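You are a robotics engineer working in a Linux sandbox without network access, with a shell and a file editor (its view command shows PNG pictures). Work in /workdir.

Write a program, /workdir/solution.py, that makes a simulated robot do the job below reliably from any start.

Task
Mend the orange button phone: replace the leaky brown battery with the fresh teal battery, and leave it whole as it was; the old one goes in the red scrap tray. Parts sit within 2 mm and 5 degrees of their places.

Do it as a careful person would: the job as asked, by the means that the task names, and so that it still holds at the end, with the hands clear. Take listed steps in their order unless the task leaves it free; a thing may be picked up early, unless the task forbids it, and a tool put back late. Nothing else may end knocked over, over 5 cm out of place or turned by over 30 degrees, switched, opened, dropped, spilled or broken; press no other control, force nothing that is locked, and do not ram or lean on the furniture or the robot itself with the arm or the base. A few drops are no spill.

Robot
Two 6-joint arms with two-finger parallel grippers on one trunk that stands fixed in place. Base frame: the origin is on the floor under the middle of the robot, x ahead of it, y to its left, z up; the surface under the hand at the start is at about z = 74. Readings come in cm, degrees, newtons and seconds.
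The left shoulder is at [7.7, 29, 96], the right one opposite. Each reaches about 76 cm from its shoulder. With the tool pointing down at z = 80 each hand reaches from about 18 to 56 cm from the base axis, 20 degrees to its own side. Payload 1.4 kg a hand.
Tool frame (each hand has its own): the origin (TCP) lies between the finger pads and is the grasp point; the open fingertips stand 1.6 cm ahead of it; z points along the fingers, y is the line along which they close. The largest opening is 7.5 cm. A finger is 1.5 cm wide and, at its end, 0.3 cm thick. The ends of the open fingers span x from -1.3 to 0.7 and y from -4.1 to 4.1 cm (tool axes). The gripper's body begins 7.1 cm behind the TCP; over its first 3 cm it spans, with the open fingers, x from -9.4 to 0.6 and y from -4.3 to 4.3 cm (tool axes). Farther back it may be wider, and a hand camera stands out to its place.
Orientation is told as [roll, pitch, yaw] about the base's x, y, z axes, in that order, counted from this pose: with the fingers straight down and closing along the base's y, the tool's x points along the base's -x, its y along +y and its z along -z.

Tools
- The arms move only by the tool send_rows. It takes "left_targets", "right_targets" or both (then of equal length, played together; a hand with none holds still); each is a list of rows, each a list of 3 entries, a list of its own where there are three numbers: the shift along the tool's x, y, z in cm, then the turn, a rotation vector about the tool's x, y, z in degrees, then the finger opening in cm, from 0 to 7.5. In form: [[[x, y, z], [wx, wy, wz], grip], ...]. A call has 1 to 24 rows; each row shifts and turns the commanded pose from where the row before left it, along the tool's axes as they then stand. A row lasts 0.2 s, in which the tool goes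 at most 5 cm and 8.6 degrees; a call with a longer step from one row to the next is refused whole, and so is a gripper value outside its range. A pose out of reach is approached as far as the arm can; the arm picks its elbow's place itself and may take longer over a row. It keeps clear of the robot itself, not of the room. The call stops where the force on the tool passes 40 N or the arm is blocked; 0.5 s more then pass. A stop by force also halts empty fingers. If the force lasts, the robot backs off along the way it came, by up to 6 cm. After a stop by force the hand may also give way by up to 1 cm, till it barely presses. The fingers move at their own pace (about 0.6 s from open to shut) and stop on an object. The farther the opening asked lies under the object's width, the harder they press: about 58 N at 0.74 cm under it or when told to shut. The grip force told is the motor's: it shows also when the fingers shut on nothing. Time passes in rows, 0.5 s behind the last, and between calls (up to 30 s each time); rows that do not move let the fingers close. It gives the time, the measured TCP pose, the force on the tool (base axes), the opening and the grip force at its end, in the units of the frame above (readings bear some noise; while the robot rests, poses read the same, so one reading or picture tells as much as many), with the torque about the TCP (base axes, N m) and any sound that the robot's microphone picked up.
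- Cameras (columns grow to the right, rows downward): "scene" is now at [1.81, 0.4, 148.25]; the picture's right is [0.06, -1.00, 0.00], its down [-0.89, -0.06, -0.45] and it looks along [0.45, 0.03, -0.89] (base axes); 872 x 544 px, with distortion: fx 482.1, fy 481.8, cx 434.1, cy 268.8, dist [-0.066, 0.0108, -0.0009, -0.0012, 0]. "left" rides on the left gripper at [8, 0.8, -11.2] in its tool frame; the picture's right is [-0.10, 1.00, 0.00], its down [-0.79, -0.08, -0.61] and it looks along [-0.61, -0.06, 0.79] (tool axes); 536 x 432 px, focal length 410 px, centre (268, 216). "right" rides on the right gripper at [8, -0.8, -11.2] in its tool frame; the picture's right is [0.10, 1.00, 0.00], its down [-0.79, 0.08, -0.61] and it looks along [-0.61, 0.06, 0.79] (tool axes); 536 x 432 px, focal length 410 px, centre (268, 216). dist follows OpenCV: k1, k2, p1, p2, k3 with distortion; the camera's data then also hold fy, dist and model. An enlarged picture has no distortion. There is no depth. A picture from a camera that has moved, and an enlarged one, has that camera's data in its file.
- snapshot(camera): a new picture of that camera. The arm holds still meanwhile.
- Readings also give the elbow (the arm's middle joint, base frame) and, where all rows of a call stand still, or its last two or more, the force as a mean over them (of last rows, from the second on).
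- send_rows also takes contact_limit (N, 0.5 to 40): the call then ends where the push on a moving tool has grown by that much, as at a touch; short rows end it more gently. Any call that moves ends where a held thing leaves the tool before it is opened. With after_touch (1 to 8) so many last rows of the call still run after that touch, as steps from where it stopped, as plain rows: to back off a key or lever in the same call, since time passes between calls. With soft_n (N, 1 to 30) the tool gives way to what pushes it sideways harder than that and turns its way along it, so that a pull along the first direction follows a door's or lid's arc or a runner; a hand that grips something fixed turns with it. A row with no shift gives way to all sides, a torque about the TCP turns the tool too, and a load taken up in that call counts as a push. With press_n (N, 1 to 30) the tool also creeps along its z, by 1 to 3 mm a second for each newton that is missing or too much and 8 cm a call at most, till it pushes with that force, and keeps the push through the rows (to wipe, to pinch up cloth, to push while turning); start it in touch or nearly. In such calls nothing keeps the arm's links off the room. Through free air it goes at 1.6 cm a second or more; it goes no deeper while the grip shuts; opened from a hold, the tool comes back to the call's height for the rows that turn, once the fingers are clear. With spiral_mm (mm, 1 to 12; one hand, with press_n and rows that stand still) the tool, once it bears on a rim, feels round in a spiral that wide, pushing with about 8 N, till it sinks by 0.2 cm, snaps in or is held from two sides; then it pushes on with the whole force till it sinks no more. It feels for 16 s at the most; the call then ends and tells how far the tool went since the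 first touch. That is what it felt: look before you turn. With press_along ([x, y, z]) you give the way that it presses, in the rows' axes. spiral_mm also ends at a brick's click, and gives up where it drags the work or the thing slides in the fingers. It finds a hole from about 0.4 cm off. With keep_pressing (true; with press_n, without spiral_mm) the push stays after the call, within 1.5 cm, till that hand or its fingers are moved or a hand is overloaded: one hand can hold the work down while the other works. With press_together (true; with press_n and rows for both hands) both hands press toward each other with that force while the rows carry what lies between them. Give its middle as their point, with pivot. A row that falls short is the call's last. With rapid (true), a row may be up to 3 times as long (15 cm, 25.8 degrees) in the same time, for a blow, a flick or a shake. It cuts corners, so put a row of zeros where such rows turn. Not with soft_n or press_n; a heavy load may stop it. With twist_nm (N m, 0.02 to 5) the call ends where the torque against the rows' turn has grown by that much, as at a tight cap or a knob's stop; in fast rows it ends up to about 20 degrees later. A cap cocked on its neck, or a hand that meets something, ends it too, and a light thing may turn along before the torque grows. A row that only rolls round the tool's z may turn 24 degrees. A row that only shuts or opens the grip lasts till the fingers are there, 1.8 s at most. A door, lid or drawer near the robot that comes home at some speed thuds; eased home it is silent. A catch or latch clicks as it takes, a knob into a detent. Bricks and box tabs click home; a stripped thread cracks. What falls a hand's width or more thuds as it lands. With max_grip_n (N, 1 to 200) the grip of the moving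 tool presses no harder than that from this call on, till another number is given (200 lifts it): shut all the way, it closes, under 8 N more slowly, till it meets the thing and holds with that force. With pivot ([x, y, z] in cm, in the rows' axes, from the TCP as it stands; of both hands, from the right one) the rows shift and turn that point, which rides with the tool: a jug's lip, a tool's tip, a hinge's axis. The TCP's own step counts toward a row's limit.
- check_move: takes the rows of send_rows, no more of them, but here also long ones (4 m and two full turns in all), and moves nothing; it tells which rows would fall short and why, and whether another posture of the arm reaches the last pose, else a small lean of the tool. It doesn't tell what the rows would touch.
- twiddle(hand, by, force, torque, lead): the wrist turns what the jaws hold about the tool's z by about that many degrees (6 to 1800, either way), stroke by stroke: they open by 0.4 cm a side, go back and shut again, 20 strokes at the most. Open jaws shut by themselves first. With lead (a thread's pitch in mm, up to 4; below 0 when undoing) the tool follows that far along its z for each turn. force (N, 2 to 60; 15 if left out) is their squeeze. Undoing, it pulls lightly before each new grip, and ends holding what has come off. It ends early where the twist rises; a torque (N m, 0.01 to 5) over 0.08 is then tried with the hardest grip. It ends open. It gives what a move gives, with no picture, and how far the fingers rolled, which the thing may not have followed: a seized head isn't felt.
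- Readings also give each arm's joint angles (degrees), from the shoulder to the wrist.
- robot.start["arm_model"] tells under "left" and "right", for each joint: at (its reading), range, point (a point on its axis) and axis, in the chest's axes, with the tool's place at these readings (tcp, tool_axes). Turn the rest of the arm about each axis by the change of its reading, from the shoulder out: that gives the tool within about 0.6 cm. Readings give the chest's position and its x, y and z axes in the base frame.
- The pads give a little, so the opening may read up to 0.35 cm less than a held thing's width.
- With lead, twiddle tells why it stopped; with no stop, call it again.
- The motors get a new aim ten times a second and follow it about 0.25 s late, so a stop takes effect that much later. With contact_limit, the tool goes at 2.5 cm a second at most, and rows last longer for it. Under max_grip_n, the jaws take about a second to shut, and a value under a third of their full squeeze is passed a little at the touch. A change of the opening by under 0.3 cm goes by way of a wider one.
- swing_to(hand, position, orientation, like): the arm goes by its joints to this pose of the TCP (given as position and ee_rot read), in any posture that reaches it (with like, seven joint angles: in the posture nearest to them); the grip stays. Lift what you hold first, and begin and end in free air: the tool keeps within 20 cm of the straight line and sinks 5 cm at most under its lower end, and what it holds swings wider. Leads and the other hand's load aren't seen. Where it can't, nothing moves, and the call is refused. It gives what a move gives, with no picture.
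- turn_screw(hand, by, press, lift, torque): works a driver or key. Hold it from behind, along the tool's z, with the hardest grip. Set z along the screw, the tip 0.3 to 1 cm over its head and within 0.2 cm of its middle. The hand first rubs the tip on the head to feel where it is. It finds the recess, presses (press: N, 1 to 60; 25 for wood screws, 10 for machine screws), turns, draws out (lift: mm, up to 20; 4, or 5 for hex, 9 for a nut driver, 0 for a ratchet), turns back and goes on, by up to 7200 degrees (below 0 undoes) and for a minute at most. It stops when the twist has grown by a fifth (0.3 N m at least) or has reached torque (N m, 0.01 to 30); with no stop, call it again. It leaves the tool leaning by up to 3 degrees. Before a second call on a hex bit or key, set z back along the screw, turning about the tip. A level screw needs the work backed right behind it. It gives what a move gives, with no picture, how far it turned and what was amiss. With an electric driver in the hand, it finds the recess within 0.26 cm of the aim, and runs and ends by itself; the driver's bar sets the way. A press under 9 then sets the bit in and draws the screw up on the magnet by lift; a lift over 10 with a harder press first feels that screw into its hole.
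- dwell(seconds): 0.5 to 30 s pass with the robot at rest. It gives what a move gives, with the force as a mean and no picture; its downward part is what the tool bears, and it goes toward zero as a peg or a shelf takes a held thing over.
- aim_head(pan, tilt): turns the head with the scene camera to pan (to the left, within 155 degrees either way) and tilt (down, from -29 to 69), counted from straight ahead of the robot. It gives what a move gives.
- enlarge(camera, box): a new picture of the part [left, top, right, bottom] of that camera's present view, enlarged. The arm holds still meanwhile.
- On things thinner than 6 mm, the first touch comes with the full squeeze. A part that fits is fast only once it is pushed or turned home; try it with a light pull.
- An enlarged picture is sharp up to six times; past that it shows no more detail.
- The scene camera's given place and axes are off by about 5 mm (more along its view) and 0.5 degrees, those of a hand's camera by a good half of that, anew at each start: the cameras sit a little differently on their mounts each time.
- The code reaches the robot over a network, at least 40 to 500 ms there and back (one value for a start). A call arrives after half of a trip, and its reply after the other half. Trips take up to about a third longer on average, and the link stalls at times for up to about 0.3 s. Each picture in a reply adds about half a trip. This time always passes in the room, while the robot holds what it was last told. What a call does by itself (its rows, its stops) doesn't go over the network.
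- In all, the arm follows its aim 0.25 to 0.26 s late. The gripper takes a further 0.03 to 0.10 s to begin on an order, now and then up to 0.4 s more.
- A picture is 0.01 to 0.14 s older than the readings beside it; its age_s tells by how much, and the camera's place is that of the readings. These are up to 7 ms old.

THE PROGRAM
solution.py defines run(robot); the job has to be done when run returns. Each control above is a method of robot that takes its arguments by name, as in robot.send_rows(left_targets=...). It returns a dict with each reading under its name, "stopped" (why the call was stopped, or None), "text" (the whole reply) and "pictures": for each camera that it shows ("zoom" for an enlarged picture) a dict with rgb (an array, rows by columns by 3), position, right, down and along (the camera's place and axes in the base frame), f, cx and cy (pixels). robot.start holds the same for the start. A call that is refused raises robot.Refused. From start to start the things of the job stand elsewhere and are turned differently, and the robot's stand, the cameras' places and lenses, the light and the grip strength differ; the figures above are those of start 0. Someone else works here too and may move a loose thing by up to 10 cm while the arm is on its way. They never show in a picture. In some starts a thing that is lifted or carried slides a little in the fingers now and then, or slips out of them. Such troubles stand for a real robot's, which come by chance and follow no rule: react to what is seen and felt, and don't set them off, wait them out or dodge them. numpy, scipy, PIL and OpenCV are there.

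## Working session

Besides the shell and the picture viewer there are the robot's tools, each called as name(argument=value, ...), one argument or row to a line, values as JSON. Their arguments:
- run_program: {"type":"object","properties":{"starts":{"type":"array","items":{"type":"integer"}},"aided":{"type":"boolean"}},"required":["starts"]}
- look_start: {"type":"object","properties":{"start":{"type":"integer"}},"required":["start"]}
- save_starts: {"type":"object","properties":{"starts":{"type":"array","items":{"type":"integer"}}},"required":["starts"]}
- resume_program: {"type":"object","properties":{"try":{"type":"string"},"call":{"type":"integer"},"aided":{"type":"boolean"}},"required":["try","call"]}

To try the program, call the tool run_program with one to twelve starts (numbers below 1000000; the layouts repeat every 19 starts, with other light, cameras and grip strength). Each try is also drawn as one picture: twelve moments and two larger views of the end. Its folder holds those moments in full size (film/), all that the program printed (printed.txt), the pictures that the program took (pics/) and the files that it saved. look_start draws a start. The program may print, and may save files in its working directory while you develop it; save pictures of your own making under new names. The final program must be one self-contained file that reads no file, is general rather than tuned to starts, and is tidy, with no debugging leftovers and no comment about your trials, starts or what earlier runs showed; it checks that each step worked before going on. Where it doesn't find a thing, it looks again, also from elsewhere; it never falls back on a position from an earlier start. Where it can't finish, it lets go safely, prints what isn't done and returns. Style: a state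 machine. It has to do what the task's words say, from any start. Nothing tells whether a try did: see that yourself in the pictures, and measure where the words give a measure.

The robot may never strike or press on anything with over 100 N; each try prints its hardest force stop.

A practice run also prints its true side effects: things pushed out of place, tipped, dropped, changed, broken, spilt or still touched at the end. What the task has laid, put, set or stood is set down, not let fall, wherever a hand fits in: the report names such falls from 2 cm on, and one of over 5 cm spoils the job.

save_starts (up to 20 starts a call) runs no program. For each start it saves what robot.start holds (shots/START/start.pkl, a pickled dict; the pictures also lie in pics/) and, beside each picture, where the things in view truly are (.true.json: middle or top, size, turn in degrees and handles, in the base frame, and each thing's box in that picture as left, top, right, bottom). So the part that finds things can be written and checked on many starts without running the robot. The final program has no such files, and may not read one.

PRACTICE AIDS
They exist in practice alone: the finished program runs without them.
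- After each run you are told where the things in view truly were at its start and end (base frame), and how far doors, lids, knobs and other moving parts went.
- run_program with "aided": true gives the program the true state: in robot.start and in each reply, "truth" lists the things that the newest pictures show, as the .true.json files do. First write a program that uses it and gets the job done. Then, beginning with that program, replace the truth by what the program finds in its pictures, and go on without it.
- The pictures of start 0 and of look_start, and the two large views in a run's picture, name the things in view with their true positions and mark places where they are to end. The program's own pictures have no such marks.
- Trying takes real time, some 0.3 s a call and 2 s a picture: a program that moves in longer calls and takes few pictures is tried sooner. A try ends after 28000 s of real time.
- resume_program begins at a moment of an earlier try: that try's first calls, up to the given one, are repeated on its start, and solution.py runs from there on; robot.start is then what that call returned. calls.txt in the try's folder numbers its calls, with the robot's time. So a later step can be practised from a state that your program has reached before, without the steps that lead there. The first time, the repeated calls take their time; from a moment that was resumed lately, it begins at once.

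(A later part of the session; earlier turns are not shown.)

```bash
cd /workdir; cat src/a_vision.py
```

```text
"""Mend the orange phone: cover off, old battery into the scrap tray, fresh battery in, cover on.

Units are cm, degrees and N; poses are 4 x 4 matrices. A thing's frame lies in the middle of its top face, with x
toward the phone's head and z up. The head camera finds things roughly. Each hand then measures them with its own
camera and moves relative to what it sees, so the errors of the arm's readings cancel.
"""
import re
from collections import Counter, namedtuple
from contextlib import suppress
from enum import Enum
from functools import partial
from itertools import chain, islice, product

import cv2
import numpy as np
from numpy.linalg import inv, norm
from scipy.ndimage import gaussian_filter1d
from scipy.spatial.transform import Rotation
from scipy.stats import theilslopes

TABLE = 74.0
# The stretch of table that is searched, and how near to the robot a hand can still get at a thing.
BENCH_MIDDLE, BENCH_HALF, NEAREST = 44, (26, 46), 22.5
LEAFLET_LEAN = 30


class Trouble(Exception):
    """A step did not work out."""


class Blocked(Trouble):
    """The fingers have come down on something."""


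# ---------------------------------------------------------------- poses

def frame(axes=np.eye(3), origin=(0, 0, 0)):
    pose = np.eye(4)
    pose[:3, :3], pose[:3, 3] = axes, origin
    return pose


def shift(x=0.0, y=0.0, z=0.0):
    return frame(origin=(x, y, z))


def turn(x=0.0, y=0.0, z=0.0):
    return frame(Rotation.from_rotvec([x, y, z], degrees=True).as_matrix())


def to_six(pose):
    """The pose as a shift and a rotation vector."""
    return np.r_[pose[:3, 3], Rotation.from_matrix(pose[:3, :3]).as_rotvec(degrees=True)]


def from_six(six):
    return shift(*six[:3]) @ turn(*six[3:])


def place(pose, points):
    return np.asarray(points) @ pose[:3, :3].T + pose[:3, 3]


def heading(pose):
    return np.degrees(np.arctan2(pose[1, 0], pose[0, 0]))


def offset(pose, goal):
    """How far a pose is shifted and turned from its goal, in the axes that both are given in."""
    return np.r_[pose[:3, 3] - goal[:3, 3], to_six(pose @ inv(goal))[3:]]


def displaced(pose, by):
    """The pose with this offset added."""
    return frame(turn(*by[3:])[:3, :3] @ pose[:3, :3], pose[:3, 3] + by[:3])


def apart(one, other):
    """The level distance between two poses."""
    return norm(one[:2, 3] - other[:2, 3])


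FAR_AWAY = shift(200)


# ---------------------------------------------------------------- pictures

class View:
    """A picture with its camera's pose and a mask of what the robot itself hides."""

    def __init__(self, picture, pose=None):
        axes = np.array([picture["right"], picture["down"], picture["along"]]).T
        self.pose = frame(Rotation.from_matrix(axes).as_matrix(), picture["position"]) if pose is None else pose
        self.rgb = picture["rgb"].astype(np.float32)
        self.focal = picture["f"]
        self.centre = np.array([picture["cx"], picture["cy"]]) - 0.5
        self.radial = picture["dist"][:2] if "dist" in picture else (0, 0)
        self.hidden = np.zeros(self.rgb.shape[:2], np.uint8)

    def project(self, points):
        local = place(inv(self.pose), points)
        ray = local[..., :2] / np.maximum(local[..., 2:], 0.5)
        r2 = np.minimum((ray ** 2).sum(-1, keepdims=True), 2)
        return self.centre + self.focal * ray * (1 + self.radial[0] * r2 + self.radial[1] * r2 ** 2)

    def sample(self, pixels):
        return cv2.remap(self.rgb, pixels.astype(np.float32), None, cv2.INTER_LINEAR, borderMode=cv2.BORDER_REPLICATE)

    def shows(self, pixels):
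        height, width = self.hidden.shape
        column, row = np.moveaxis(np.round(pixels).astype(int), -1, 0)
        inside = (column >= 4) & (row >= 4) & (column < width - 4) & (row < height - 4)
        return inside & (self.hidden[row.clip(0, height - 1), column.clip(0, width - 1)] == 0)

    def hide(self, points):
        """Mask the convex hull of these points."""
        hull = cv2.convexHull(np.round(self.project(points)).astype(np.int32))
        cv2.fillConvexPoly(self.hidden, hull, 1)
        cv2.polylines(self.hidden, [hull], True, 1, 5)

    def hide_balls(self, balls):
        """Mask balls given as rows of x, y, z and radius."""
        depths = place(inv(self.pose), balls[:, :3])[:, 2]
        for pixel, depth, radius in zip(self.project(balls[:, :3]), depths, balls[:, 3]):
            if depth > radius:
                cv2.circle(self.hidden, np.round(pixel).astype(int).tolist(), int(self.focal * radius / depth), 1, -1)

    def from_above(self, plane, half_x, half_y, cell):
        """A grid on this plane: its points, the colour masks there and where it is in sight."""
        x, y = np.meshgrid(np.arange(-half_x, half_x, cell), np.arange(-half_y, half_y, cell), indexing="ij")
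        points = place(plane, np.stack([x, y, 0 * x], -1))
        pixels = self.project(points)
        return points, colours(self.sample(pixels), self.rgb[::8, ::8]), self.shows(pixels)

    def share(self, colour, plane, half_x, half_y):
        """The share of this colour in the visible part of a rectangle."""
        _, masks, seen = self.from_above(plane, half_x, half_y, 0.1)
        return masks[colour][seen].sum() / max(seen.sum(), 30)


def tints(rgb):
    """Red over green, green over blue, and brightness."""
    level = np.log(rgb + 12)
    return level[..., 0] - level[..., 1], level[..., 1] - level[..., 2], rgb.max(-1)


def table_like(warm, yellow, bright):
    return (abs(warm - 0.11) < 0.2) & (abs(yellow - 0.2) < 0.2) & (bright > 60)


def colours(rgb, whole):
    """Colour masks. Brown and white are much like the table, so they are judged against it in the whole picture."""
    warm, yellow, bright = tints(rgb)
    around = np.stack(tints(whole), -1).reshape(-1, 3)
    table = np.vstack([around[table_like(*around.T) & (around[:, 1] > 0.09) & (around[:, 2] > 90)], [[0.1, 0.2, 170]] * 20])
    warmer, yellower, brighter = np.moveaxis(np.stack([warm, yellow, bright], -1) - np.median(table, 0), -1, 0)
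    return {
        "orange": (warm > 0.3 + 0.25 * yellow) & (yellow > 0.3),
        "red": (warm > 0.5) & (yellow < 0.28),
        "teal": (warm < -0.22) & (yellow > -0.1),
        "dark": (abs(warm) < 0.3) & (abs(yellow) < 0.2) & (bright < 90),
        "table": table_like(warm, yellow, bright),
        "brown": (abs(warmer - 0.17) < 0.13) & (abs(yellower - 0.17) < 0.22) & (brighter < -12),
        "white": (abs(warmer + 0.05) < 0.15) & (abs(yellower + 0.22) < 0.14) & (brighter > -60),
    }


# ---------------------------------------------------------------- edge models

# What sets the left side of an edge off from its right side. LINE is a thin dark line.
WARM, ORANGE, GREEN, DARK, BRIGHT, LINE = range(6)


def contrast(rgb, kind):
    red, green, blue = np.moveaxis(np.log(rgb + 12), -1, 0)
    if kind == WARM:
        return red - blue
    if kind == ORANGE:
        return 1.4 * (green - blue) + 0.7 * (red - green)
    if kind == GREEN:
        return 2 * (green - blue) + 0.7 * (green - red)
    return (2 if kind == BRIGHT else -2) * np.log(rgb.sum(-1) + 36)


def line(start, end, kind, step=0.15, trim=0.1):
    """Edge samples, one a row: point, direction, kind."""
    start, length = np.array(start, float), norm(np.subtract(end, start))
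    along = (end - start) / length
    spots = np.linspace(trim, length - trim, max(2, int(length / step)))[:, None]
    return np.c_[start + spots * along, np.tile([*along, kind], (len(spots), 1))]


def arc(x, y, z, radius, first, last, kind, step=0.12):
    count = int(np.radians(last - first) * radius / step)
    angle = np.radians(first + (last - first) * (np.arange(count) + 0.5) / count)
    cos, sin, one = np.cos(angle), np.sin(angle), np.ones(count)
    return np.c_[x + radius * cos, y + radius * sin, z * one, -sin, cos, 0 * one, kind * one]


def label(x0, x1, y0, y1, z, kind):
    corners = [(x0, y0, z), (x1, y0, z), (x1, y1, z), (x0, y1, z)]
    return np.vstack([line(corners[i - 1], corners[i], kind, 0.1, 0.06) for i in range(4)])


def outline(x0, x1, half, r0, r1, kind, z=0.0):
    """A rectangle whose corners at x0 and x1 are rounded by r0 and r1."""
    edges = [line((x0 + r0, -half, z), (x1 - r1, -half, z), kind), line((x1, r1 - half, z), (x1, half - r1, z), kind),
             line((x1 - r1, half, z), (x0 + r0, half, z), kind), line((x0, half - r0, z), (x0, r0 - half, z), kind)]
    corners = ((x1 - r1, r1 - half, r1, -90), (x1 - r1, half - r1, r1, 0),
               (x0 + r0, half - r0, r0, 90), (x0 + r0, r0 - half, r0, 180))
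    return np.vstack(edges + [arc(x, y, z, r, first, first + 90, kind, 0.08) for x, y, r, first in corners if r])


def facing(edges, eye):
    """How squarely the wall under each edge faces the eye."""
    sight = eye - edges[:, :3]
    return (edges[:, 4] * sight[:, 0] - edges[:, 3] * sight[:, 1]) / norm(sight, axis=1)


def silhouette(edges, eye, depth):
    """The outline of a slab with this top: walls that face the eye show their lower edge."""
    edges = edges.copy()
    edges[facing(edges, eye) > 0, 2] -= depth
    return edges


LENS = arc(4.32, 0, 0, 0.65, 0, 360, DARK)
SEAM = line((2.0, -2.3, 0), (2.0, 2.3, 0), LINE)
RIBS = np.vstack([line((x, -1, 0), (x, 1, 0), DARK) for x in (-2.98, -2.67, -2.36)])


def closed_phone_edges(eye):
    return np.vstack([silhouette(outline(-5.6, 5.6, 2.4, 0.7, 0.7, ORANGE), eye, 0.77), SEAM, LENS])


def open_phone_edges(eye):
    head = outline(2.03, 5.6, 2.4, 0, 0.7, ORANGE)
    head = head[(head[:, 4] > -0.999) | (facing(head, eye) < 0)]
    upper, lower = (outline(-5.58, 5.6, 2.3, 0.7, 0.7, DARK, z) for z in (-0.72, -1.42))
    body = np.vstack([upper[facing(upper, eye) < -0.03], lower[facing(lower, eye) > 0.2]])
    return np.vstack([silhouette(head, eye, 0.77), LENS, label(1.4, 1.8, -1.5, -0.3, -0.17, WARM), body[body[:, 0] < 1]])


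def cover_edges(eye):
    return silhouette(outline(-3.8, 3.8, 2.4, 0.7, 0, ORANGE), eye, 0.77)


def battery_edges(wrapper, barcode, eye):
    """Walls that face the eye are left out: their lower edge is lost in shadow or in the bay."""
    edges = outline(-2.65, 2.27, 1.7, 0, 0, wrapper)
    edges = edges[np.where(edges[:, 4] > 0.999, edges[:, 1] > -0.2, facing(edges, eye) < 0.03)]
    return np.vstack([edges, label(2.28, 2.65, -1.51, -0.3, 0, WARM), label(-2.185, -1.444, -1.377, 0.33, 0, barcode)])


def finger_edges(opening):
    corners = np.array([[0.5, 0, 1.5], [0.5, 0.281, 1.61], [0.53, 0.748, -1.18], [0.57, 2.337, -5.1],
                        [-0.77, -0.024, 1.4], [-3.865, 0.128, -2.1]]) + [0, opening / 2, 0]
    stretches = ((1, 0, 0.05, 0.08), (2, 1, 0.13, 0.25), (3, 2, 0.2, 0.3), (4, 5, 0.3, 0.3))
    mirrored = corners * [1, -1, 1]
    return np.vstack([line(corners[a], corners[b], DARK, step, trim) for a, b, step, trim in stretches]
                     + [line(mirrored[b], mirrored[a], DARK, step, trim) for a, b, step, trim in stretches])


# top: usual height over the table; patches: stretches of the top face as (colour, from x, to x);
# models: what its edges look like from a given eye, one for each kind of ground.
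Thing = namedtuple("Thing", "name size top patches models")
CLOSED = Thing("closed phone", (11.2, 4.8, 1.5), 2.1, (("orange", -5.6, 5.6),), (closed_phone_edges,))
OPEN = Thing("open phone", (11.2, 4.8, 1.5), 2.1, (("orange", 2.0, 5.6), ("dark", -5.6, -4.2)), (open_phone_edges,))
COVER = Thing("cover", (7.6, 4.8, 0.77), 1.0, (("orange", -3.8, 3.8),), (cover_edges,))
OLD = Thing("old battery", (5.3, 3.4, 0.55), 1.3, (("brown", -2.6, 2.6),),
            (partial(battery_edges, GREEN, BRIGHT), partial(battery_edges, DARK, BRIGHT)))
FRESH = Thing("fresh battery", (5.3, 3.4, 0.55), 1.3, (("teal", -2.6, 2.6),), (partial(battery_edges, GREEN, WARM),))
TRAY = Thing("scrap tray", (15.0, 12.0, 3.0), 1.5, (("red", -7.5, 7.5),), ())

# Where the parts belong, in the phone's frame.
BAY = shift(-1.44, 0, -0.23)
BACK = shift(-1.8, 0, 0)


def corners_of(thing, pose):
    length, width, height = thing.size
    return place(pose, list(product((-length / 2, length / 2), (-width / 2, width / 2), (0, -height))))


# ---------------------------------------------------------------- finding things

Sighting = namedtuple("Sighting", "pose quality")
NEAR, MID, WIDE = (6, 3, 2), (14, 10, 6, 3, 2), (30, 20, 12, 6, 3, 2)
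UNSURE, TRACKED = (2, 2, 1, 4, 4, 6), (0.5, 0.5, 0.2, 0.8, 0.8, 2)
HELD, SLIPPED = (0.2, 0.1, 0.15, 0.7, 1.5, 0.7), (1, 0.1, 0.5, 1.5, 10, 1.5)
POOR, FAIR, GOOD, SURE = 0.6, 0.7, 0.8, 0.93


def trace(view, edges, pose, reach):
    """Seek each edge sample across its edge, within reach pixels.

    Gives the pixels found, the normals, which samples are in sight and which of them have met an edge.
    """
    pixels = view.project(place(pose, edges[:, :3]))
    along = view.project(place(pose, edges[:, :3] + 0.01 * edges[:, 3:6])) - pixels
    along /= norm(along, axis=1, keepdims=True) + 1e-12
    normals = np.c_[-along[:, 1], along[:, 0]]
    offsets = np.arange(-reach - 3, reach + 3.01, 0.5)
    grid = pixels[:, None] + offsets[None, :, None] * normals[:, None]
    profile = sum(view.sample(grid + side * along[:, None]) for side in (-1.5, 0, 1.5)) / 3
    value = np.zeros(profile.shape[:2])
    for kind in np.unique(edges[:, 6]):
        value[edges[:, 6] == kind] = contrast(profile[edges[:, 6] == kind], kind)
    is_line = edges[:, 6] == LINE
    ridge, step = value[:, 6:-6] - np.maximum(value[:, 1:-11], value[:, 11:-1]), value[:, 3:-9] - value[:, 9:-3]
    response = gaussian_filter1d(np.where(is_line[:, None], ridge, step), 1, axis=1) * view.shows(grid[:, 6:-6])
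    best = np.argmax(response * (1 - 0.4 * (offsets[6:-6] / reach) ** 2), 1)
    index = np.arange(len(edges))

    window = profile[index[:, None], best[:, None] + np.arange(13)]
    ramp = np.einsum("nkc,nc->nk", window, window[:, :2].mean(1) - window[:, -2:].mean(1))
    slope = np.clip(ramp[:, :-1] - ramp[:, 1:], 0, None) ** 2 + 1e-9
    light = window.sum(2)
    dip = np.clip(np.minimum(light[:, :2].mean(1), light[:, -2:].mean(1))[:, None] - light, 0, None) ** 2 + 1e-9
    fine = np.where(is_line, dip @ (np.arange(13) - 6) / dip.sum(1), slope @ (np.arange(12) - 5.5) / slope.sum(1))
    seen = view.shows(pixels)
    found = pixels + (offsets[6 + best] + 0.5 * fine)[:, None] * normals
    return found, normals, seen, seen & (response[index, best] > 0.15)


def fit(view, model, guess, reaches, doubt):
    """Fit an edge model to the view. doubt is how far the guess may be off along and about its own axes."""
    pose = guess
    for reach in reaches:
        stiffness = (reach / np.array(doubt, float)) ** 2
        edges = model(place(inv(pose), view.pose[:3, 3]))
        found, normals, seen, met = trace(view, edges, pose, reach)

        def misses(trial):
            return ((view.project(place(trial, edges[:, :3])) - found) * normals).sum(1)

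        for round_ in range(4):
            miss = misses(pose)
            slopes = np.stack([(misses(pose @ nudge) - miss) / 1e-3 for nudge in NUDGES], 1)
            weights = met / (1 + (miss / max(0.5, 0.5 * reach * 0.6 ** round_)) ** 2)
            normal = slopes.T @ (weights[:, None] * slopes) + np.diag(stiffness)
            pull = slopes.T @ (weights * miss) + stiffness * to_six(inv(guess) @ pose)
            pose = pose @ from_six(-np.linalg.solve(normal, pull))
    return Sighting(pose, (met & (abs(misses(pose)) < 1)).sum() / max(seen.sum(), 60))


NUDGES = [from_six(1e-3 * axis) for axis in np.eye(6)]


def best_of(sightings):
    """The best sighting; a convincing one ends the search."""
    best = Sighting(None, 0.0)
    for sighting in sightings:
        best = max(best, sighting, key=lambda each: each.quality)
        if best.quality > SURE:
            break
    return best


def follow(view, thing, last, doubt):
    """Fit the thing near its last pose, seeking farther only if needed."""
    return best_of(fit(view, model, last, reaches, doubt) for reaches in (MID, NEAR, WIDE) for model in thing.models)


def improve(view, thing, sighting):
    """A partial fit may cling to a wrong edge: try again with either end swung aside, or the whole shifted."""
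    if not 0.3 < sighting.quality < SURE:
        return sighting
    end = 0.35 * thing.size[0]
    swings = [shift(x) @ turn(z=angle) @ shift(-x) for x in (end, -end) for angle in (5, -5)]
    shifts = [shift(0.6), shift(-0.6), shift(y=0.6), shift(y=-0.6)]
    refits = (fit(view, model, sighting.pose @ change, MID, UNSURE) for change in swings + shifts for model in thing.models)
    return best_of(chain([sighting], refits))


def spot(view, thing, centre, half_x, half_y, least=0.45, cell=0.25):
    """Match the thing's colour patches in a top view. Yields level poses, the likeliest first."""
    points, masks, seen = view.from_above(shift(*centre), half_x, half_y, cell)
    votes = {colour: np.where(seen, 2.0 * masks[colour] - 1, 0).astype(np.float32) for colour, _, _ in thing.patches}
    radius = int((norm(thing.size[:2]) / 2 + 1.5) / cell)
    x, y = np.mgrid[-radius:radius + 1, -radius:radius + 1] * cell
    angles = np.arange(-90, 90 if len(thing.patches) == 1 else 270, 5)
    scores = np.zeros((len(angles), *seen.shape), np.float32)
    for score, angle in zip(scores, np.radians(angles)):
        along, across = x * np.cos(angle) + y * np.sin(angle), y * np.cos(angle) - x * np.sin(angle)
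        for colour, x0, x1 in thing.patches:
            outside = np.maximum(np.maximum(x0 - along, along - x1), abs(across) - thing.size[1] / 2)
            inner, ring = outside < 0, (outside > 0.1) & (outside < 1.1)
            kernel = (inner / inner.sum() - ring / ring.sum()) / (2 * len(thing.patches))
            score += cv2.filter2D(votes[colour], -1, kernel.astype(np.float32), borderType=cv2.BORDER_CONSTANT)
    while scores.max() >= least:
        k, i, j = np.unravel_index(scores.argmax(), scores.shape)
        yield Sighting(shift(*points[i, j]) @ turn(z=angles[k]), float(scores[k, i, j]))
        scores[:, norm(points - points[i, j], axis=2) < thing.size[1]] = 0


def find_leaflet(view, cell=0.5):
    """A frame on the white leaflet, which leans back from its foot; its x points away behind the sheet."""
    points, masks, seen = view.from_above(shift(BENCH_MIDDLE + 10, 0, TABLE), *BENCH_HALF, cell)
    _, labels, stats, _ = cv2.connectedComponentsWithStats(cv2.medianBlur(np.uint8(masks["white"] & seen), 3))
    areas = np.r_[0, stats[1:, cv2.CC_STAT_AREA]] * cell ** 2
    if areas.max() < 100:
        return FAR_AWAY
    sheet = labels == areas.argmax()
    foot = points[sheet.argmax(0), np.arange(sheet.shape[1])][sheet.any(0)]
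    slope, x = theilslopes(foot[:, 0], foot[:, 1], method="joint")[:2]
    return shift(x, 0, TABLE) @ turn(z=-np.degrees(np.arctan(slope))) @ turn(y=LEAFLET_LEAN)


def free_places(view, near, cell=0.5):
    """Points of bare table for a part, clear of the leaflet. Near and roomy ones come first."""
    points, masks, seen = view.from_above(shift(BENCH_MIDDLE, 0, TABLE), *BENCH_HALF, cell)
    bare, white = (cv2.medianBlur(np.uint8(masks[colour] & seen), size) for colour, size in (("table", 3), ("white", 7)))
    room = cv2.distanceTransform(np.pad(bare, 1), cv2.DIST_L2, 5)[1:-1, 1:-1] * cell
    free = (room > 5.2) & (cv2.distanceTransform(1 - white, cv2.DIST_L2, 5) * cell > 13)
    points, room = points[::2, ::2][free[::2, ::2]], room[::2, ::2][free[::2, ::2]]
    return points[np.argsort(norm(points[:, :2] - near[:2, 3], axis=1) + 5 * np.maximum(7 - room, 0))]


def likeness(view, thing, sighting):
    """The cover's outline is much the same both ways round, so the ribs at its lower end count as well."""
    return sighting.quality + (0.2 * trace(view, RIBS, sighting.pose, 6)[3].mean() if thing is COVER else 0)


def recognise(view, thing, rough):
    """Fit the thing's edges around a rough pose, either way round."""
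    tries = list(product((0, -0.4, 0.4, -0.8, 0.8), (MID, WIDE), thing.models))
    ways = [best_of(fit(view, model, rough @ turn(z=way) @ shift(x), reaches, UNSURE) for x, reaches, model in tries)
            for way in (0, 180)]
    return max((improve(view, thing, way) for way in ways), key=partial(likeness, view, thing))


def search(view, thing, centre, radius):
    """The best sighting of the thing around this point."""
    suggested = islice(spot(view, thing, centre, radius, radius), 4)
    return best_of(recognise(view, thing, rough.pose) if thing.models else rough for rough in suggested)


def has_colour(view, thing, pose):
    colour, first, last = thing.patches[0]
    return view.share(colour, pose @ shift((first + last) / 2), (last - first) / 2, thing.size[1] / 2) > 0.2


def holds_old_battery(view, tray, cell=0.2):
    """Whether there is a brown patch inside the tray's red outline."""
    _, masks, seen = view.from_above(tray, 11, 11, cell)
    outlines, _ = cv2.findContours(cv2.medianBlur(np.uint8(masks["red"] & seen), 3), cv2.RETR_EXTERNAL, cv2.CHAIN_APPROX_SIMPLE)
    if not outlines:
        return False
    inside = cv2.fillConvexPoly(np.zeros(seen.shape, np.uint8), cv2.convexHull(max(outlines, key=cv2.contourArea)), 1)
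    return (cv2.erode(inside, np.ones((7, 7))) & masks["brown"] & seen).sum() * cell ** 2 > 3
```

```bash
cd /workdir; cat src/b_robot.py
```

```text
# ---------------------------------------------------------------- the robot

DOWN = frame(np.diag([-1.0, 1.0, -1.0]))
HOVER = 5.0
# An upward force beyond the joints' friction.
TOUCH = 6.0

# Tool axes. Balls are x, y, z, radius; a finger's y counts outward from its pad.
FINGER_BALLS = np.array([[0, 0.2, 1.1, 0.55], [-0.4, 0.3, 0, 0.9], [-0.5, 0.7, -1.8, 1.1], [-2.2, 0.5, -1.6, 0.9],
                         [-0.7, 1.1, -3.8, 1.3], [-3.8, 0.9, -3.4, 1.1], [-0.8, 1.2, -6, 1.5], [-3.4, 1.2, -6, 1.5],
                         [-5.8, 1.2, -5.6, 1.5], [-7.6, 1.2, -6.8, 1.5]])
BODY_BALLS = np.array([[x, y, -8.6, 2.0] for x in (-1, -4.4, -7.8) for y in (-2.9, 0, 2.9)]
                      + [[-4.4, 0, z, 3.5] for z in (-11, -14, -17)]
                      + [[2, 0, -11, 1.3], [5, 0, -12.5, 1.5], [8.7, 0, -12, 2.2]])
FINGER_HULLS = np.array([[[0.55, 0, 1.7], [0.55, 0.35, 1.7], [-0.6, -0.05, 1.7], [0.55, 0.85, -1.1], [0.55, 0, -1.1], [-3.1, 0, -1.1]],
                         [[0.55, 0.85, -1.1], [0.55, 0, -1.1], [-3.1, 0, -1.1], [0.6, 2.5, -5.2], [0.6, 2.5, -7], [-8, 0, -6.5]]])
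BODY_HULL = np.array(list(product((-9.4, 0.5), (-6, 6), (-6.15, -8))))
# The plate that the arms stand on: its front edge, and its lower and upper face.
STAND_FRONT, STAND_LOW, STAND_HIGH = 15.2, 79.0, 85.3
# How far each joint's command must lead before the joint overcomes its friction, in degrees.
SLACK = np.array([0.11, 0.29, 0.12, 0.1, 0.14, 0.13])


def astride(depth, pitch=0.0):
    """The tool's pose in a part's frame, with the fingertips this deep beside it and the wrist pitched back."""
    return shift(z=-depth) @ turn(y=-pitch) @ DOWN @ shift(-0.1 - min(pitch / 30, 0.45), 0, -1.6)


def has_moved(before, after):
    error = offset(after, before)
    return norm(error[:2]) > 3 or abs(error[5]) > 20


def still(thing, before, after):
    """The newer pose, provided that the thing lies about where it did."""
    if has_moved(before, after):
        raise Trouble(f"the {thing.name} has moved")
    return after


def gap(balls, others):
    return (norm(balls[:, None, :3] - others[None, :, :3], axis=2) - balls[:, None, 3] - others[None, :, 3]).min()


# ease is 1 for a well bent elbow. A nearly straight one is unsteady, and a folded one stiff.
Posture = namedtuple("Posture", "balls ease")


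class Arm:
    """The arm's kinematics and bulk."""

    def __init__(self, model, chest):
        self.moving = [i for i, axis in enumerate(model["axis"]) if np.any(axis)]
        self.start, self.limits, axes, points = (np.array(model[key])[self.moving] for key in ("at", "range", "axis", "point"))
        self.axes = axes @ chest[:3, :3].T / norm(axes, axis=1, keepdims=True)
        self.points = place(chest, points)
        self.tool = chest @ frame(Rotation.from_matrix(np.transpose(model["tool_axes"])).as_matrix(), model["tcp"])
        self.neighbour = None  # the other arm's balls when it is parked
        self.leaflet = FAR_AWAY

    def forward(self, joints):
        """The tool's pose, the joints' places, and the tool's shift and turn for a degree of each joint."""
        link, points, axes = np.eye(4), [], []
        turns = Rotation.from_rotvec(self.axes * (joints - self.start)[:, None], degrees=True).as_matrix()
        for rotation, point, axis in zip(turns, self.points, self.axes):
            link = link @ frame(rotation, point - rotation @ point)
            points.append(place(link, point))
            axes.append(link[:3, :3] @ axis)
        pose = link @ self.tool
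        return pose, np.array(points), np.c_[np.radians(np.cross(axes, pose[:3, 3] - points)), axes].T

    def solve(self, goal):
        """Joint angles for this pose, clear of their limits and of a stretched elbow, or None."""
        joints, (low, high) = self.start, self.limits.T
        for _ in range(25):
            pose, _, slopes = self.forward(joints)
            error = offset(goal, pose)
            if abs(error).max() < 0.01:
                return joints if min(*(joints - low), *(high - joints)) > 6 and joints[2] > 32 else None
            step = np.linalg.solve(slopes.T @ slopes + 1e-4 * np.eye(6), slopes.T @ error)
            joints = np.clip(joints + step * min(1, 25 / abs(step).max()), low, high)
        return None

    def balls(self, joints, opening):
        """Balls that enclose the hand and the forearm."""
        pose, points, _ = self.forward(joints)
        finger = FINGER_BALLS + [0, opening / 2, 0, 0]
        hand = np.vstack([finger, finger * [1, -1, 1, 1], BODY_BALLS])
        hand[:, :3] = place(pose, hand[:, :3])
        elbow, wrist, base = points[2], points[3], place(pose, [-4.4, 0, -16.6])
        motor = base + 6 * (points[4] - base) / norm(points[4] - base)
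        forearm = [[*(wrist + share * (elbow - wrist)), 4.2] for share in np.linspace(0.2, 1, 5)]
        return np.vstack([hand, [*motor, 3.9], [*(motor + wrist) / 2, 4], [*wrist, 4.8], forearm])

    def before_leaflet(self, balls):
        return -(place(inv(self.leaflet), balls[:, :3])[:, 0] + balls[:, 3]).max()

    def posture(self, goal, opening):
        """The arm at this pose, or None where that is out of reach or too near the robot's stand or the leaflet."""
        joints = self.solve(goal)
        if joints is None:
            return None
        balls = self.balls(joints, opening)
        x, _, z, radius = balls.T
        to_stand = np.hypot(np.maximum(x - STAND_FRONT, 0), z - z.clip(STAND_LOW, STAND_HIGH)) - radius
        if to_stand.min() < 0.7 or self.before_leaflet(balls) < 2:
            return None
        return Posture(balls, np.interp(joints[2], (30, 65, 130, 170), (0, 1, 1, 0.3)))

    def ease(self, goal):
        """How well the arm works at this pose and above it, clear of the parked one: from 0 (not at all) to 1."""
        if abs(heading(goal @ DOWN)) > 100:
            return 0
        least = 1
        for height in (0, HOVER):
            posture = self.posture(shift(z=height) @ goal, 5)
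            if posture is None or gap(posture.balls, self.neighbour) < 2:
                return 0
            least = min(least, posture.ease)
        return least


class Link:
    """Calls the robot. Keeps its newest readings and what was last heard of the cover's catch."""

    def __init__(self, robot):
        self.robot, self.readings, self.catch = robot, robot.start, None

    def act(self, control, **arguments):
        try:
            self.readings = getattr(self.robot, control)(**arguments)
        except self.robot.Refused as refusal:
            raise Trouble(f"the robot refused a move: {refusal}") from refusal
        heard = " ".join(text for text in self.readings["text"].splitlines() if text.startswith("heard"))
        self.catch = [self.catch, *re.findall("snap|pop", heard)][-1]
        return self.readings

    def picture(self, camera, box=None):
        if box is None:
            return self.robot.snapshot(camera=camera)["pictures"][camera]
        return self.robot.enlarge(camera=camera, box=[float(edge) for edge in box])["pictures"]["zoom"]


class Hand:
    """One arm with its gripper and camera. part is what it holds, and hold that part's pose in the tool's frame."""

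    def __init__(self, link, name):
        self.link, self.name, self.side = link, name, 1 if name == "left" else -1
        start = link.readings
        self.arm = Arm(start["arm_model"][name], frame(np.transpose(start["chest axes"]), start["chest position"]))
        self.rest = shift(24, 34 * self.side, TABLE + 23) @ turn(z=20 * self.side) @ DOWN
        self.asked_opening, self.part, self.hold, self.mount, self.other = 7.5, None, np.eye(4), None, None
        self.slack, self.way_out = np.zeros(6), None

    def pair_with(self, other):
        self.other, self.arm.neighbour = other, other.arm.posture(other.rest, 7.5).balls

    @property
    def pose(self):
        readings = self.link.readings
        axes = Rotation.from_euler("xyz", readings[f"{self.name}_ee_rot"], degrees=True).as_matrix()
        return frame(axes, readings[f"{self.name}_position"]) @ DOWN

    @property
    def opening(self):
        return self.link.readings[f"{self.name}_width"]

    @property
    def upthrust(self):
        return self.link.readings[f"{self.name}_ft_force"][2]

    @property
    def grip_depth(self):
        """How far the fingertips reach below the top of the held part."""
        return -place(inv(self.hold), [[0.55, 0, 1.6], [-0.3, 0, 1.6]])[:, 2].min()

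    @property
    def joints(self):
        return np.array(self.link.readings[f"{self.name}_joint angles"])[self.arm.moving]

    @property
    def balls(self):
        return self.arm.balls(self.joints, self.opening)

    # Moving

    def send(self, steps, **options):
        """Play steps of (shift, turn)."""
        rows = [[list(map(float, step[:3])), list(map(float, step[3:])), self.asked_opening] for step in steps]
        reply = self.link.act("send_rows", **{f"{self.name}_targets": rows}, **options)
        if self.part and self.opening < self.part.size[1] - 0.8:
            lost, self.part = self.part, None
            raise Trouble(f"the {lost.name} left the fingers")
        if reply["stopped"]:
            raise Trouble(f"the {self.name} arm was stopped: {reply['stopped']}")

    def move(self, goal, pace=2.5, rests=0):
        """One straight move from the read pose to the goal, plus the slack of the joints that turn back."""
        slopes = self.arm.forward(self.joints)[2]
        turns = np.linalg.lstsq(slopes, offset(goal, self.pose), rcond=None)[0]
        before, self.slack = self.slack, np.where(abs(turns) > 0.03, np.sign(turns) * SLACK, self.slack)
        way = to_six(inv(self.pose) @ displaced(goal, slopes @ (self.slack - before)))
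        count = int(max(norm(way[:3]) / pace, norm(way[3:]) / 7)) + 1
        steps = [np.r_[turn(*way[3:] * i / count)[:3, :3].T @ way[:3], way[3:]] / count for i in range(count)]
        steps += [np.zeros(6)] * rests
        for first in range(0, len(steps), 24):
            self.send(steps[first:first + 24])

    def relax(self):
        """Take back the slack, which the joints would slowly creep through."""
        lead, self.slack = self.arm.forward(self.joints)[2] @ self.slack, np.zeros(6)
        self.send([to_six(inv(self.pose) @ displaced(self.pose, -lead))])

    def nudge(self, goal):
        """A slow, fine move. Small errors are corrected only in part, which keeps the arm from hunting."""
        error = offset(goal, self.pose)
        self.move(displaced(self.pose, error * np.where(abs(error) < 0.25, 0.7, 1)), 0.7, rests=2)

    def go(self, goal, pace=2.5, within=1.0):
        """Move till the soft arm has arrived."""
        for _ in range(4):
            self.move(goal, pace)
            error = to_six(inv(self.pose) @ goal)
            if norm(error[:3]) < within and norm(error[3:]) < 4:
                return
        raise Trouble(f"the {self.name} arm did not get to its goal")

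    def rise(self, height, pace=1.0):
        self.go(shift(z=height) @ self.pose, pace, within=0.7)

    def jaws(self, opening, rows=2, **options):
        self.asked_opening = float(opening)
        self.send(np.zeros((rows, 6)), **options)

    def press(self, force, down, rows=12, slide=(0, 0, 0), **options):
        """Push along a direction of the base frame, and slide so far meanwhile."""
        down, slide = np.array([down / norm(down), slide]) @ self.pose[:3, :3]
        self.send([np.r_[slide / rows, 0, 0, 0]] * rows, press_n=force, press_along=down.tolist(), **options)

    def lift_off(self):
        """Take back any push, which the soft arm has stored in its command, and rise just clear."""
        start = self.pose[2, 3]
        for _ in range(10):
            self.move(shift(z=1) @ self.pose, 0.4)
            if self.pose[2, 3] > start + 0.8:
                return
        raise Trouble(f"the {self.name} hand does not come free")

    def park(self):
        if self.way_out is not None:
            way_out, self.way_out = self.way_out, None
            self.lift_off()
            self.go(way_out, 1.0)
        if norm(self.pose[:3, 3] - self.rest[:3, 3]) > 3:
            if self.pose[2, 3] < TABLE + 7:
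                self.rise(TABLE + 8.5 - self.pose[2, 3])
            self.go(self.rest, 3.5, within=2)

    # Seeing

    def calibrate(self):
        """Find where the camera sits on the gripper from its own open fingers, which need a bright ground."""
        for x, y, opening in ((0, 0, 7.5), (9, 5, 5.0), (9, -12, 7.5), (16, -4, 5.0)):
            self.asked_opening = opening
            self.go(shift(x, y * self.side) @ self.rest, 3.5, within=2)
            self.jaws(opening)
            view = View(self.link.picture(self.name))
            view.pose = inv(self.pose) @ view.pose
            fingers = fit(view, lambda eye: finger_edges(self.opening), np.eye(4), (50, *WIDE), (1, 1, 1, 0.3, 0.3, 0.3))
            if fingers.quality > GOOD:
                self.mount = inv(fingers.pose) @ view.pose
                return
        raise Trouble(f"the {self.name} camera does not show its fingers clearly")

    def look(self):
        """A view with the robot and the held part masked. It also notes how the part now sits in the fingers."""
        pose = self.pose
        view = View(self.link.picture(self.name), pose @ self.mount)
        view.hide(place(pose, BODY_HULL))
        for hull, side in product(FINGER_HULLS, (1, -1)):
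            view.hide(place(pose, (hull + [0, self.opening / 2, 0]) * [1, side, 1]))
        view.hide_balls(self.other.balls)
        if self.part:
            held = follow(view, self.part, pose @ self.hold, HELD)
            if held.quality < FAIR:
                slips = (pose @ turn(y=angle) @ self.hold @ shift(x)
                         for angle, x in product((0, 12, -12, 25, -25, 45, -45), (0, 0.6, -0.6)))
                slipped = best_of(fit(view, model, slip, WIDE, SLIPPED) for slip in slips for model in self.part.models)
                held = slipped if slipped.quality > held.quality + 0.08 else held
            if held.quality < POOR:
                raise Trouble(f"the {self.part.name} is not seen properly in the fingers")
            self.hold = inv(pose) @ held.pose
            view.hide(corners_of(self.part, pose @ self.hold))
        return view

    def seek(self, thing, guess, view=None):
        """Find a thing around where it was last seen."""
        view = view or self.look()
        near = improve(view, thing, follow(view, thing, guess, UNSURE))
        found = near if near.quality > SURE else best_of([near, search(view, thing, guess[:3, 3], 14)])
        if found.quality < GOOD:
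            raise Trouble(f"the {self.name} hand does not see the {thing.name}")
        return found.pose

    def track(self, thing, last, view=None):
        view = view or self.look()
        found = follow(view, thing, last, TRACKED)
        return found.pose if found.quality > FAIR else self.seek(thing, last, view)

    # Moving by sight

    def hover(self, thing, guess, spot_on_it):
        """Go over a thing and give its pose as this hand sees it."""
        self.go(shift(z=HOVER) @ guess @ spot_on_it, within=1.5)
        return self.seek(thing, guess)

    def align(self, thing, pose, spot_on_it, tolerance):
        """Bring the tool to a pose in the thing's frame, within a tolerance along each of that frame's axes."""
        for _ in range(10):
            self.nudge(pose @ spot_on_it)
            if self.upthrust > TOUCH:
                self.lift_off()
                raise Blocked(f"something is in the fingers' way at the {thing.name}")
            pose = still(thing, pose, self.track(thing, pose))
            error = offset(inv(pose) @ self.pose, spot_on_it)
            if np.all(abs(error[:3]) < tolerance) and norm(error[3:]) < 2:
                return pose
        if np.all(abs(error[:3]) < 2 * np.array(tolerance)):
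            return pose
        raise Trouble(f"the {self.name} hand does not settle at the {thing.name}")

    def straddle(self, part, thing, pose, grip):
        """Bring the open fingers down on both sides of a part. The pose and the grip are those of the thing seen."""
        self.asked_opening = part.size[1] + (1.0 if part is COVER else 0.7)
        pose = self.align(thing, pose, shift(z=1.1) @ grip, (0.35, 0.17, 0.3))
        pose = self.align(thing, pose, grip, (0.3, 0.25, 0.1))
        self.relax()
        return pose

    def draw(self, part, pose, grip, way):
        """Draw a part along under the shut fingertips."""
        self.jaws(0, 3, max_grip_n=20)
        pose = self.align(part, pose, shift(z=0.8) @ grip, (0.3, 0.3, 0.3))
        self.press(3, -pose[:3, 2], 7)
        self.press(3, -pose[:3, 2], 16, slide=pose[:3, :3] @ way)
        self.lift_off()

    def clasp(self, part, pose, force):
        self.jaws(0, 6, max_grip_n=force)
        if abs(self.opening - part.size[1]) > 0.4:
            raise Trouble(f"the fingers closed to {self.opening:.1f} cm, not on the {part.name}")
        self.part, self.hold = part, inv(self.pose) @ pose
        self.look()

    def release(self):
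        """Open wider than the phone, so that the fingers cannot take hold of it."""
        self.part = None
        self.jaws(OPEN.size[1] + 1, 4)

    def carry(self, goal, height):
        """Take the held part to above the goal, with its underside at this height."""
        for over, pace in ((self.pose @ self.hold, 0.6), (goal, 1.5)):
            lift = height - corners_of(self.part, over)[:, 2].min()
            self.go(shift(z=lift) @ over @ inv(self.hold), pace, within=0.5)
            self.look()

    def seat(self, phone, home, rim, play, landed):
        """Lower the held part by sight into the phone, from the height rim on within this play of its home.

        It is done at the height landed. Where the part comes down on an edge, it is lifted and lined up anew, once.
        """
        stalled, last_height, lifted = 0, np.inf, False
        for _ in range(30):
            phone = still(OPEN, phone, self.track(OPEN, phone))
            error = offset(inv(phone) @ self.pose @ self.hold, home)
            height, tilt = error[2], abs(error[3:]).max()
            inside = np.all(abs(error[:2]) < 2 * np.array(play)) and tilt < 4
            on_line = np.all(abs(error[:2]) < np.add(play, 0.3 * max(height - rim - 0.2, 0))) and tilt < 1.5
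            sinking = on_line or inside and height < rim - 0.2
            stalled = stalled + 1 if sinking and last_height - 0.05 < height < rim + 0.2 else 0
            stuck, last_height = stalled > 2 or self.upthrust > TOUCH, height
            if inside and height < (landed + 0.15 if stalled > 1 or stuck else landed) or self.link.catch == "snap":
                return phone
            if stuck and lifted:
                break
            if stuck:
                self.lift_off()
                lifted = True
            else:
                target = min(height - 0.35, rim + 0.3) if sinking else rim + 0.3
                self.nudge(phone @ shift(z=target) @ home @ inv(self.hold))
        self.lift_off()
        raise Trouble(f"the {self.part.name} does not go into its place")

    def lower(self):
        """Lower the held part till it rests: it then pushes back, or the soft arm no longer follows its command."""
        stalled = 0
        with suppress(Trouble):
            for _ in range(20):
                before = self.pose[2, 3]
                self.move(shift(z=-0.5) @ self.pose, 0.4)
                stalled = stalled + 1 if before - self.pose[2, 3] < 0.17 else 0
                if stalled == 3 or self.upthrust > TOUCH:
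                    break
            self.move(shift(z=0.3 * max(stalled, 0.6)) @ self.pose, 0.4)

    def set_down(self):
        self.lower()
        pose = self.pose @ self.hold
        self.release()
        self.rise(HOVER)
        return pose


class Head:
    """The scene camera."""

    def __init__(self, link, hands):
        self.link, self.hands = link, hands

    def aim(self, pan, tilt):
        self.link.act("aim_head", pan=pan, tilt=tilt)

    def look(self, box=None):
        view = View(self.link.picture("scene", box))
        for hand in self.hands:
            view.hide_balls(hand.balls)
        return view

    def find(self, thing, view, hints=()):
        """The thing's level pose or None. Hints and colour suggest places; the edges in a close view must agree."""
        suggested = spot(view, thing, (BENCH_MIDDLE, 0, TABLE + thing.top), *BENCH_HALF)
        if not thing.models:
            return next((each.pose for each in suggested if each.quality > 0.55), None)
        size = np.array(view.hidden.shape[::-1])
        for rough in [*hints, *islice((each.pose for each in suggested if each.pose[0, 3] > NEAREST), 8)]:
            corner = np.clip(view.project(rough[:3, 3]) - size / 12, 0, size * 5 / 6)
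            close = self.look([*corner, *(corner + size / 6)])
            pose, quality = recognise(close, thing, rough)
            if quality > FAIR and pose[2, 2] > 0.9 and abs(pose[2, 3] - rough[2, 3]) < 3.5 and has_colour(close, thing, pose):
                eye, sight = close.pose[:3, 3], pose[:3, 3] - close.pose[:3, 3]
                return shift(*(eye + sight * (rough[2, 3] - eye[2]) / sight[2])) @ turn(z=heading(pose))
        return None
```

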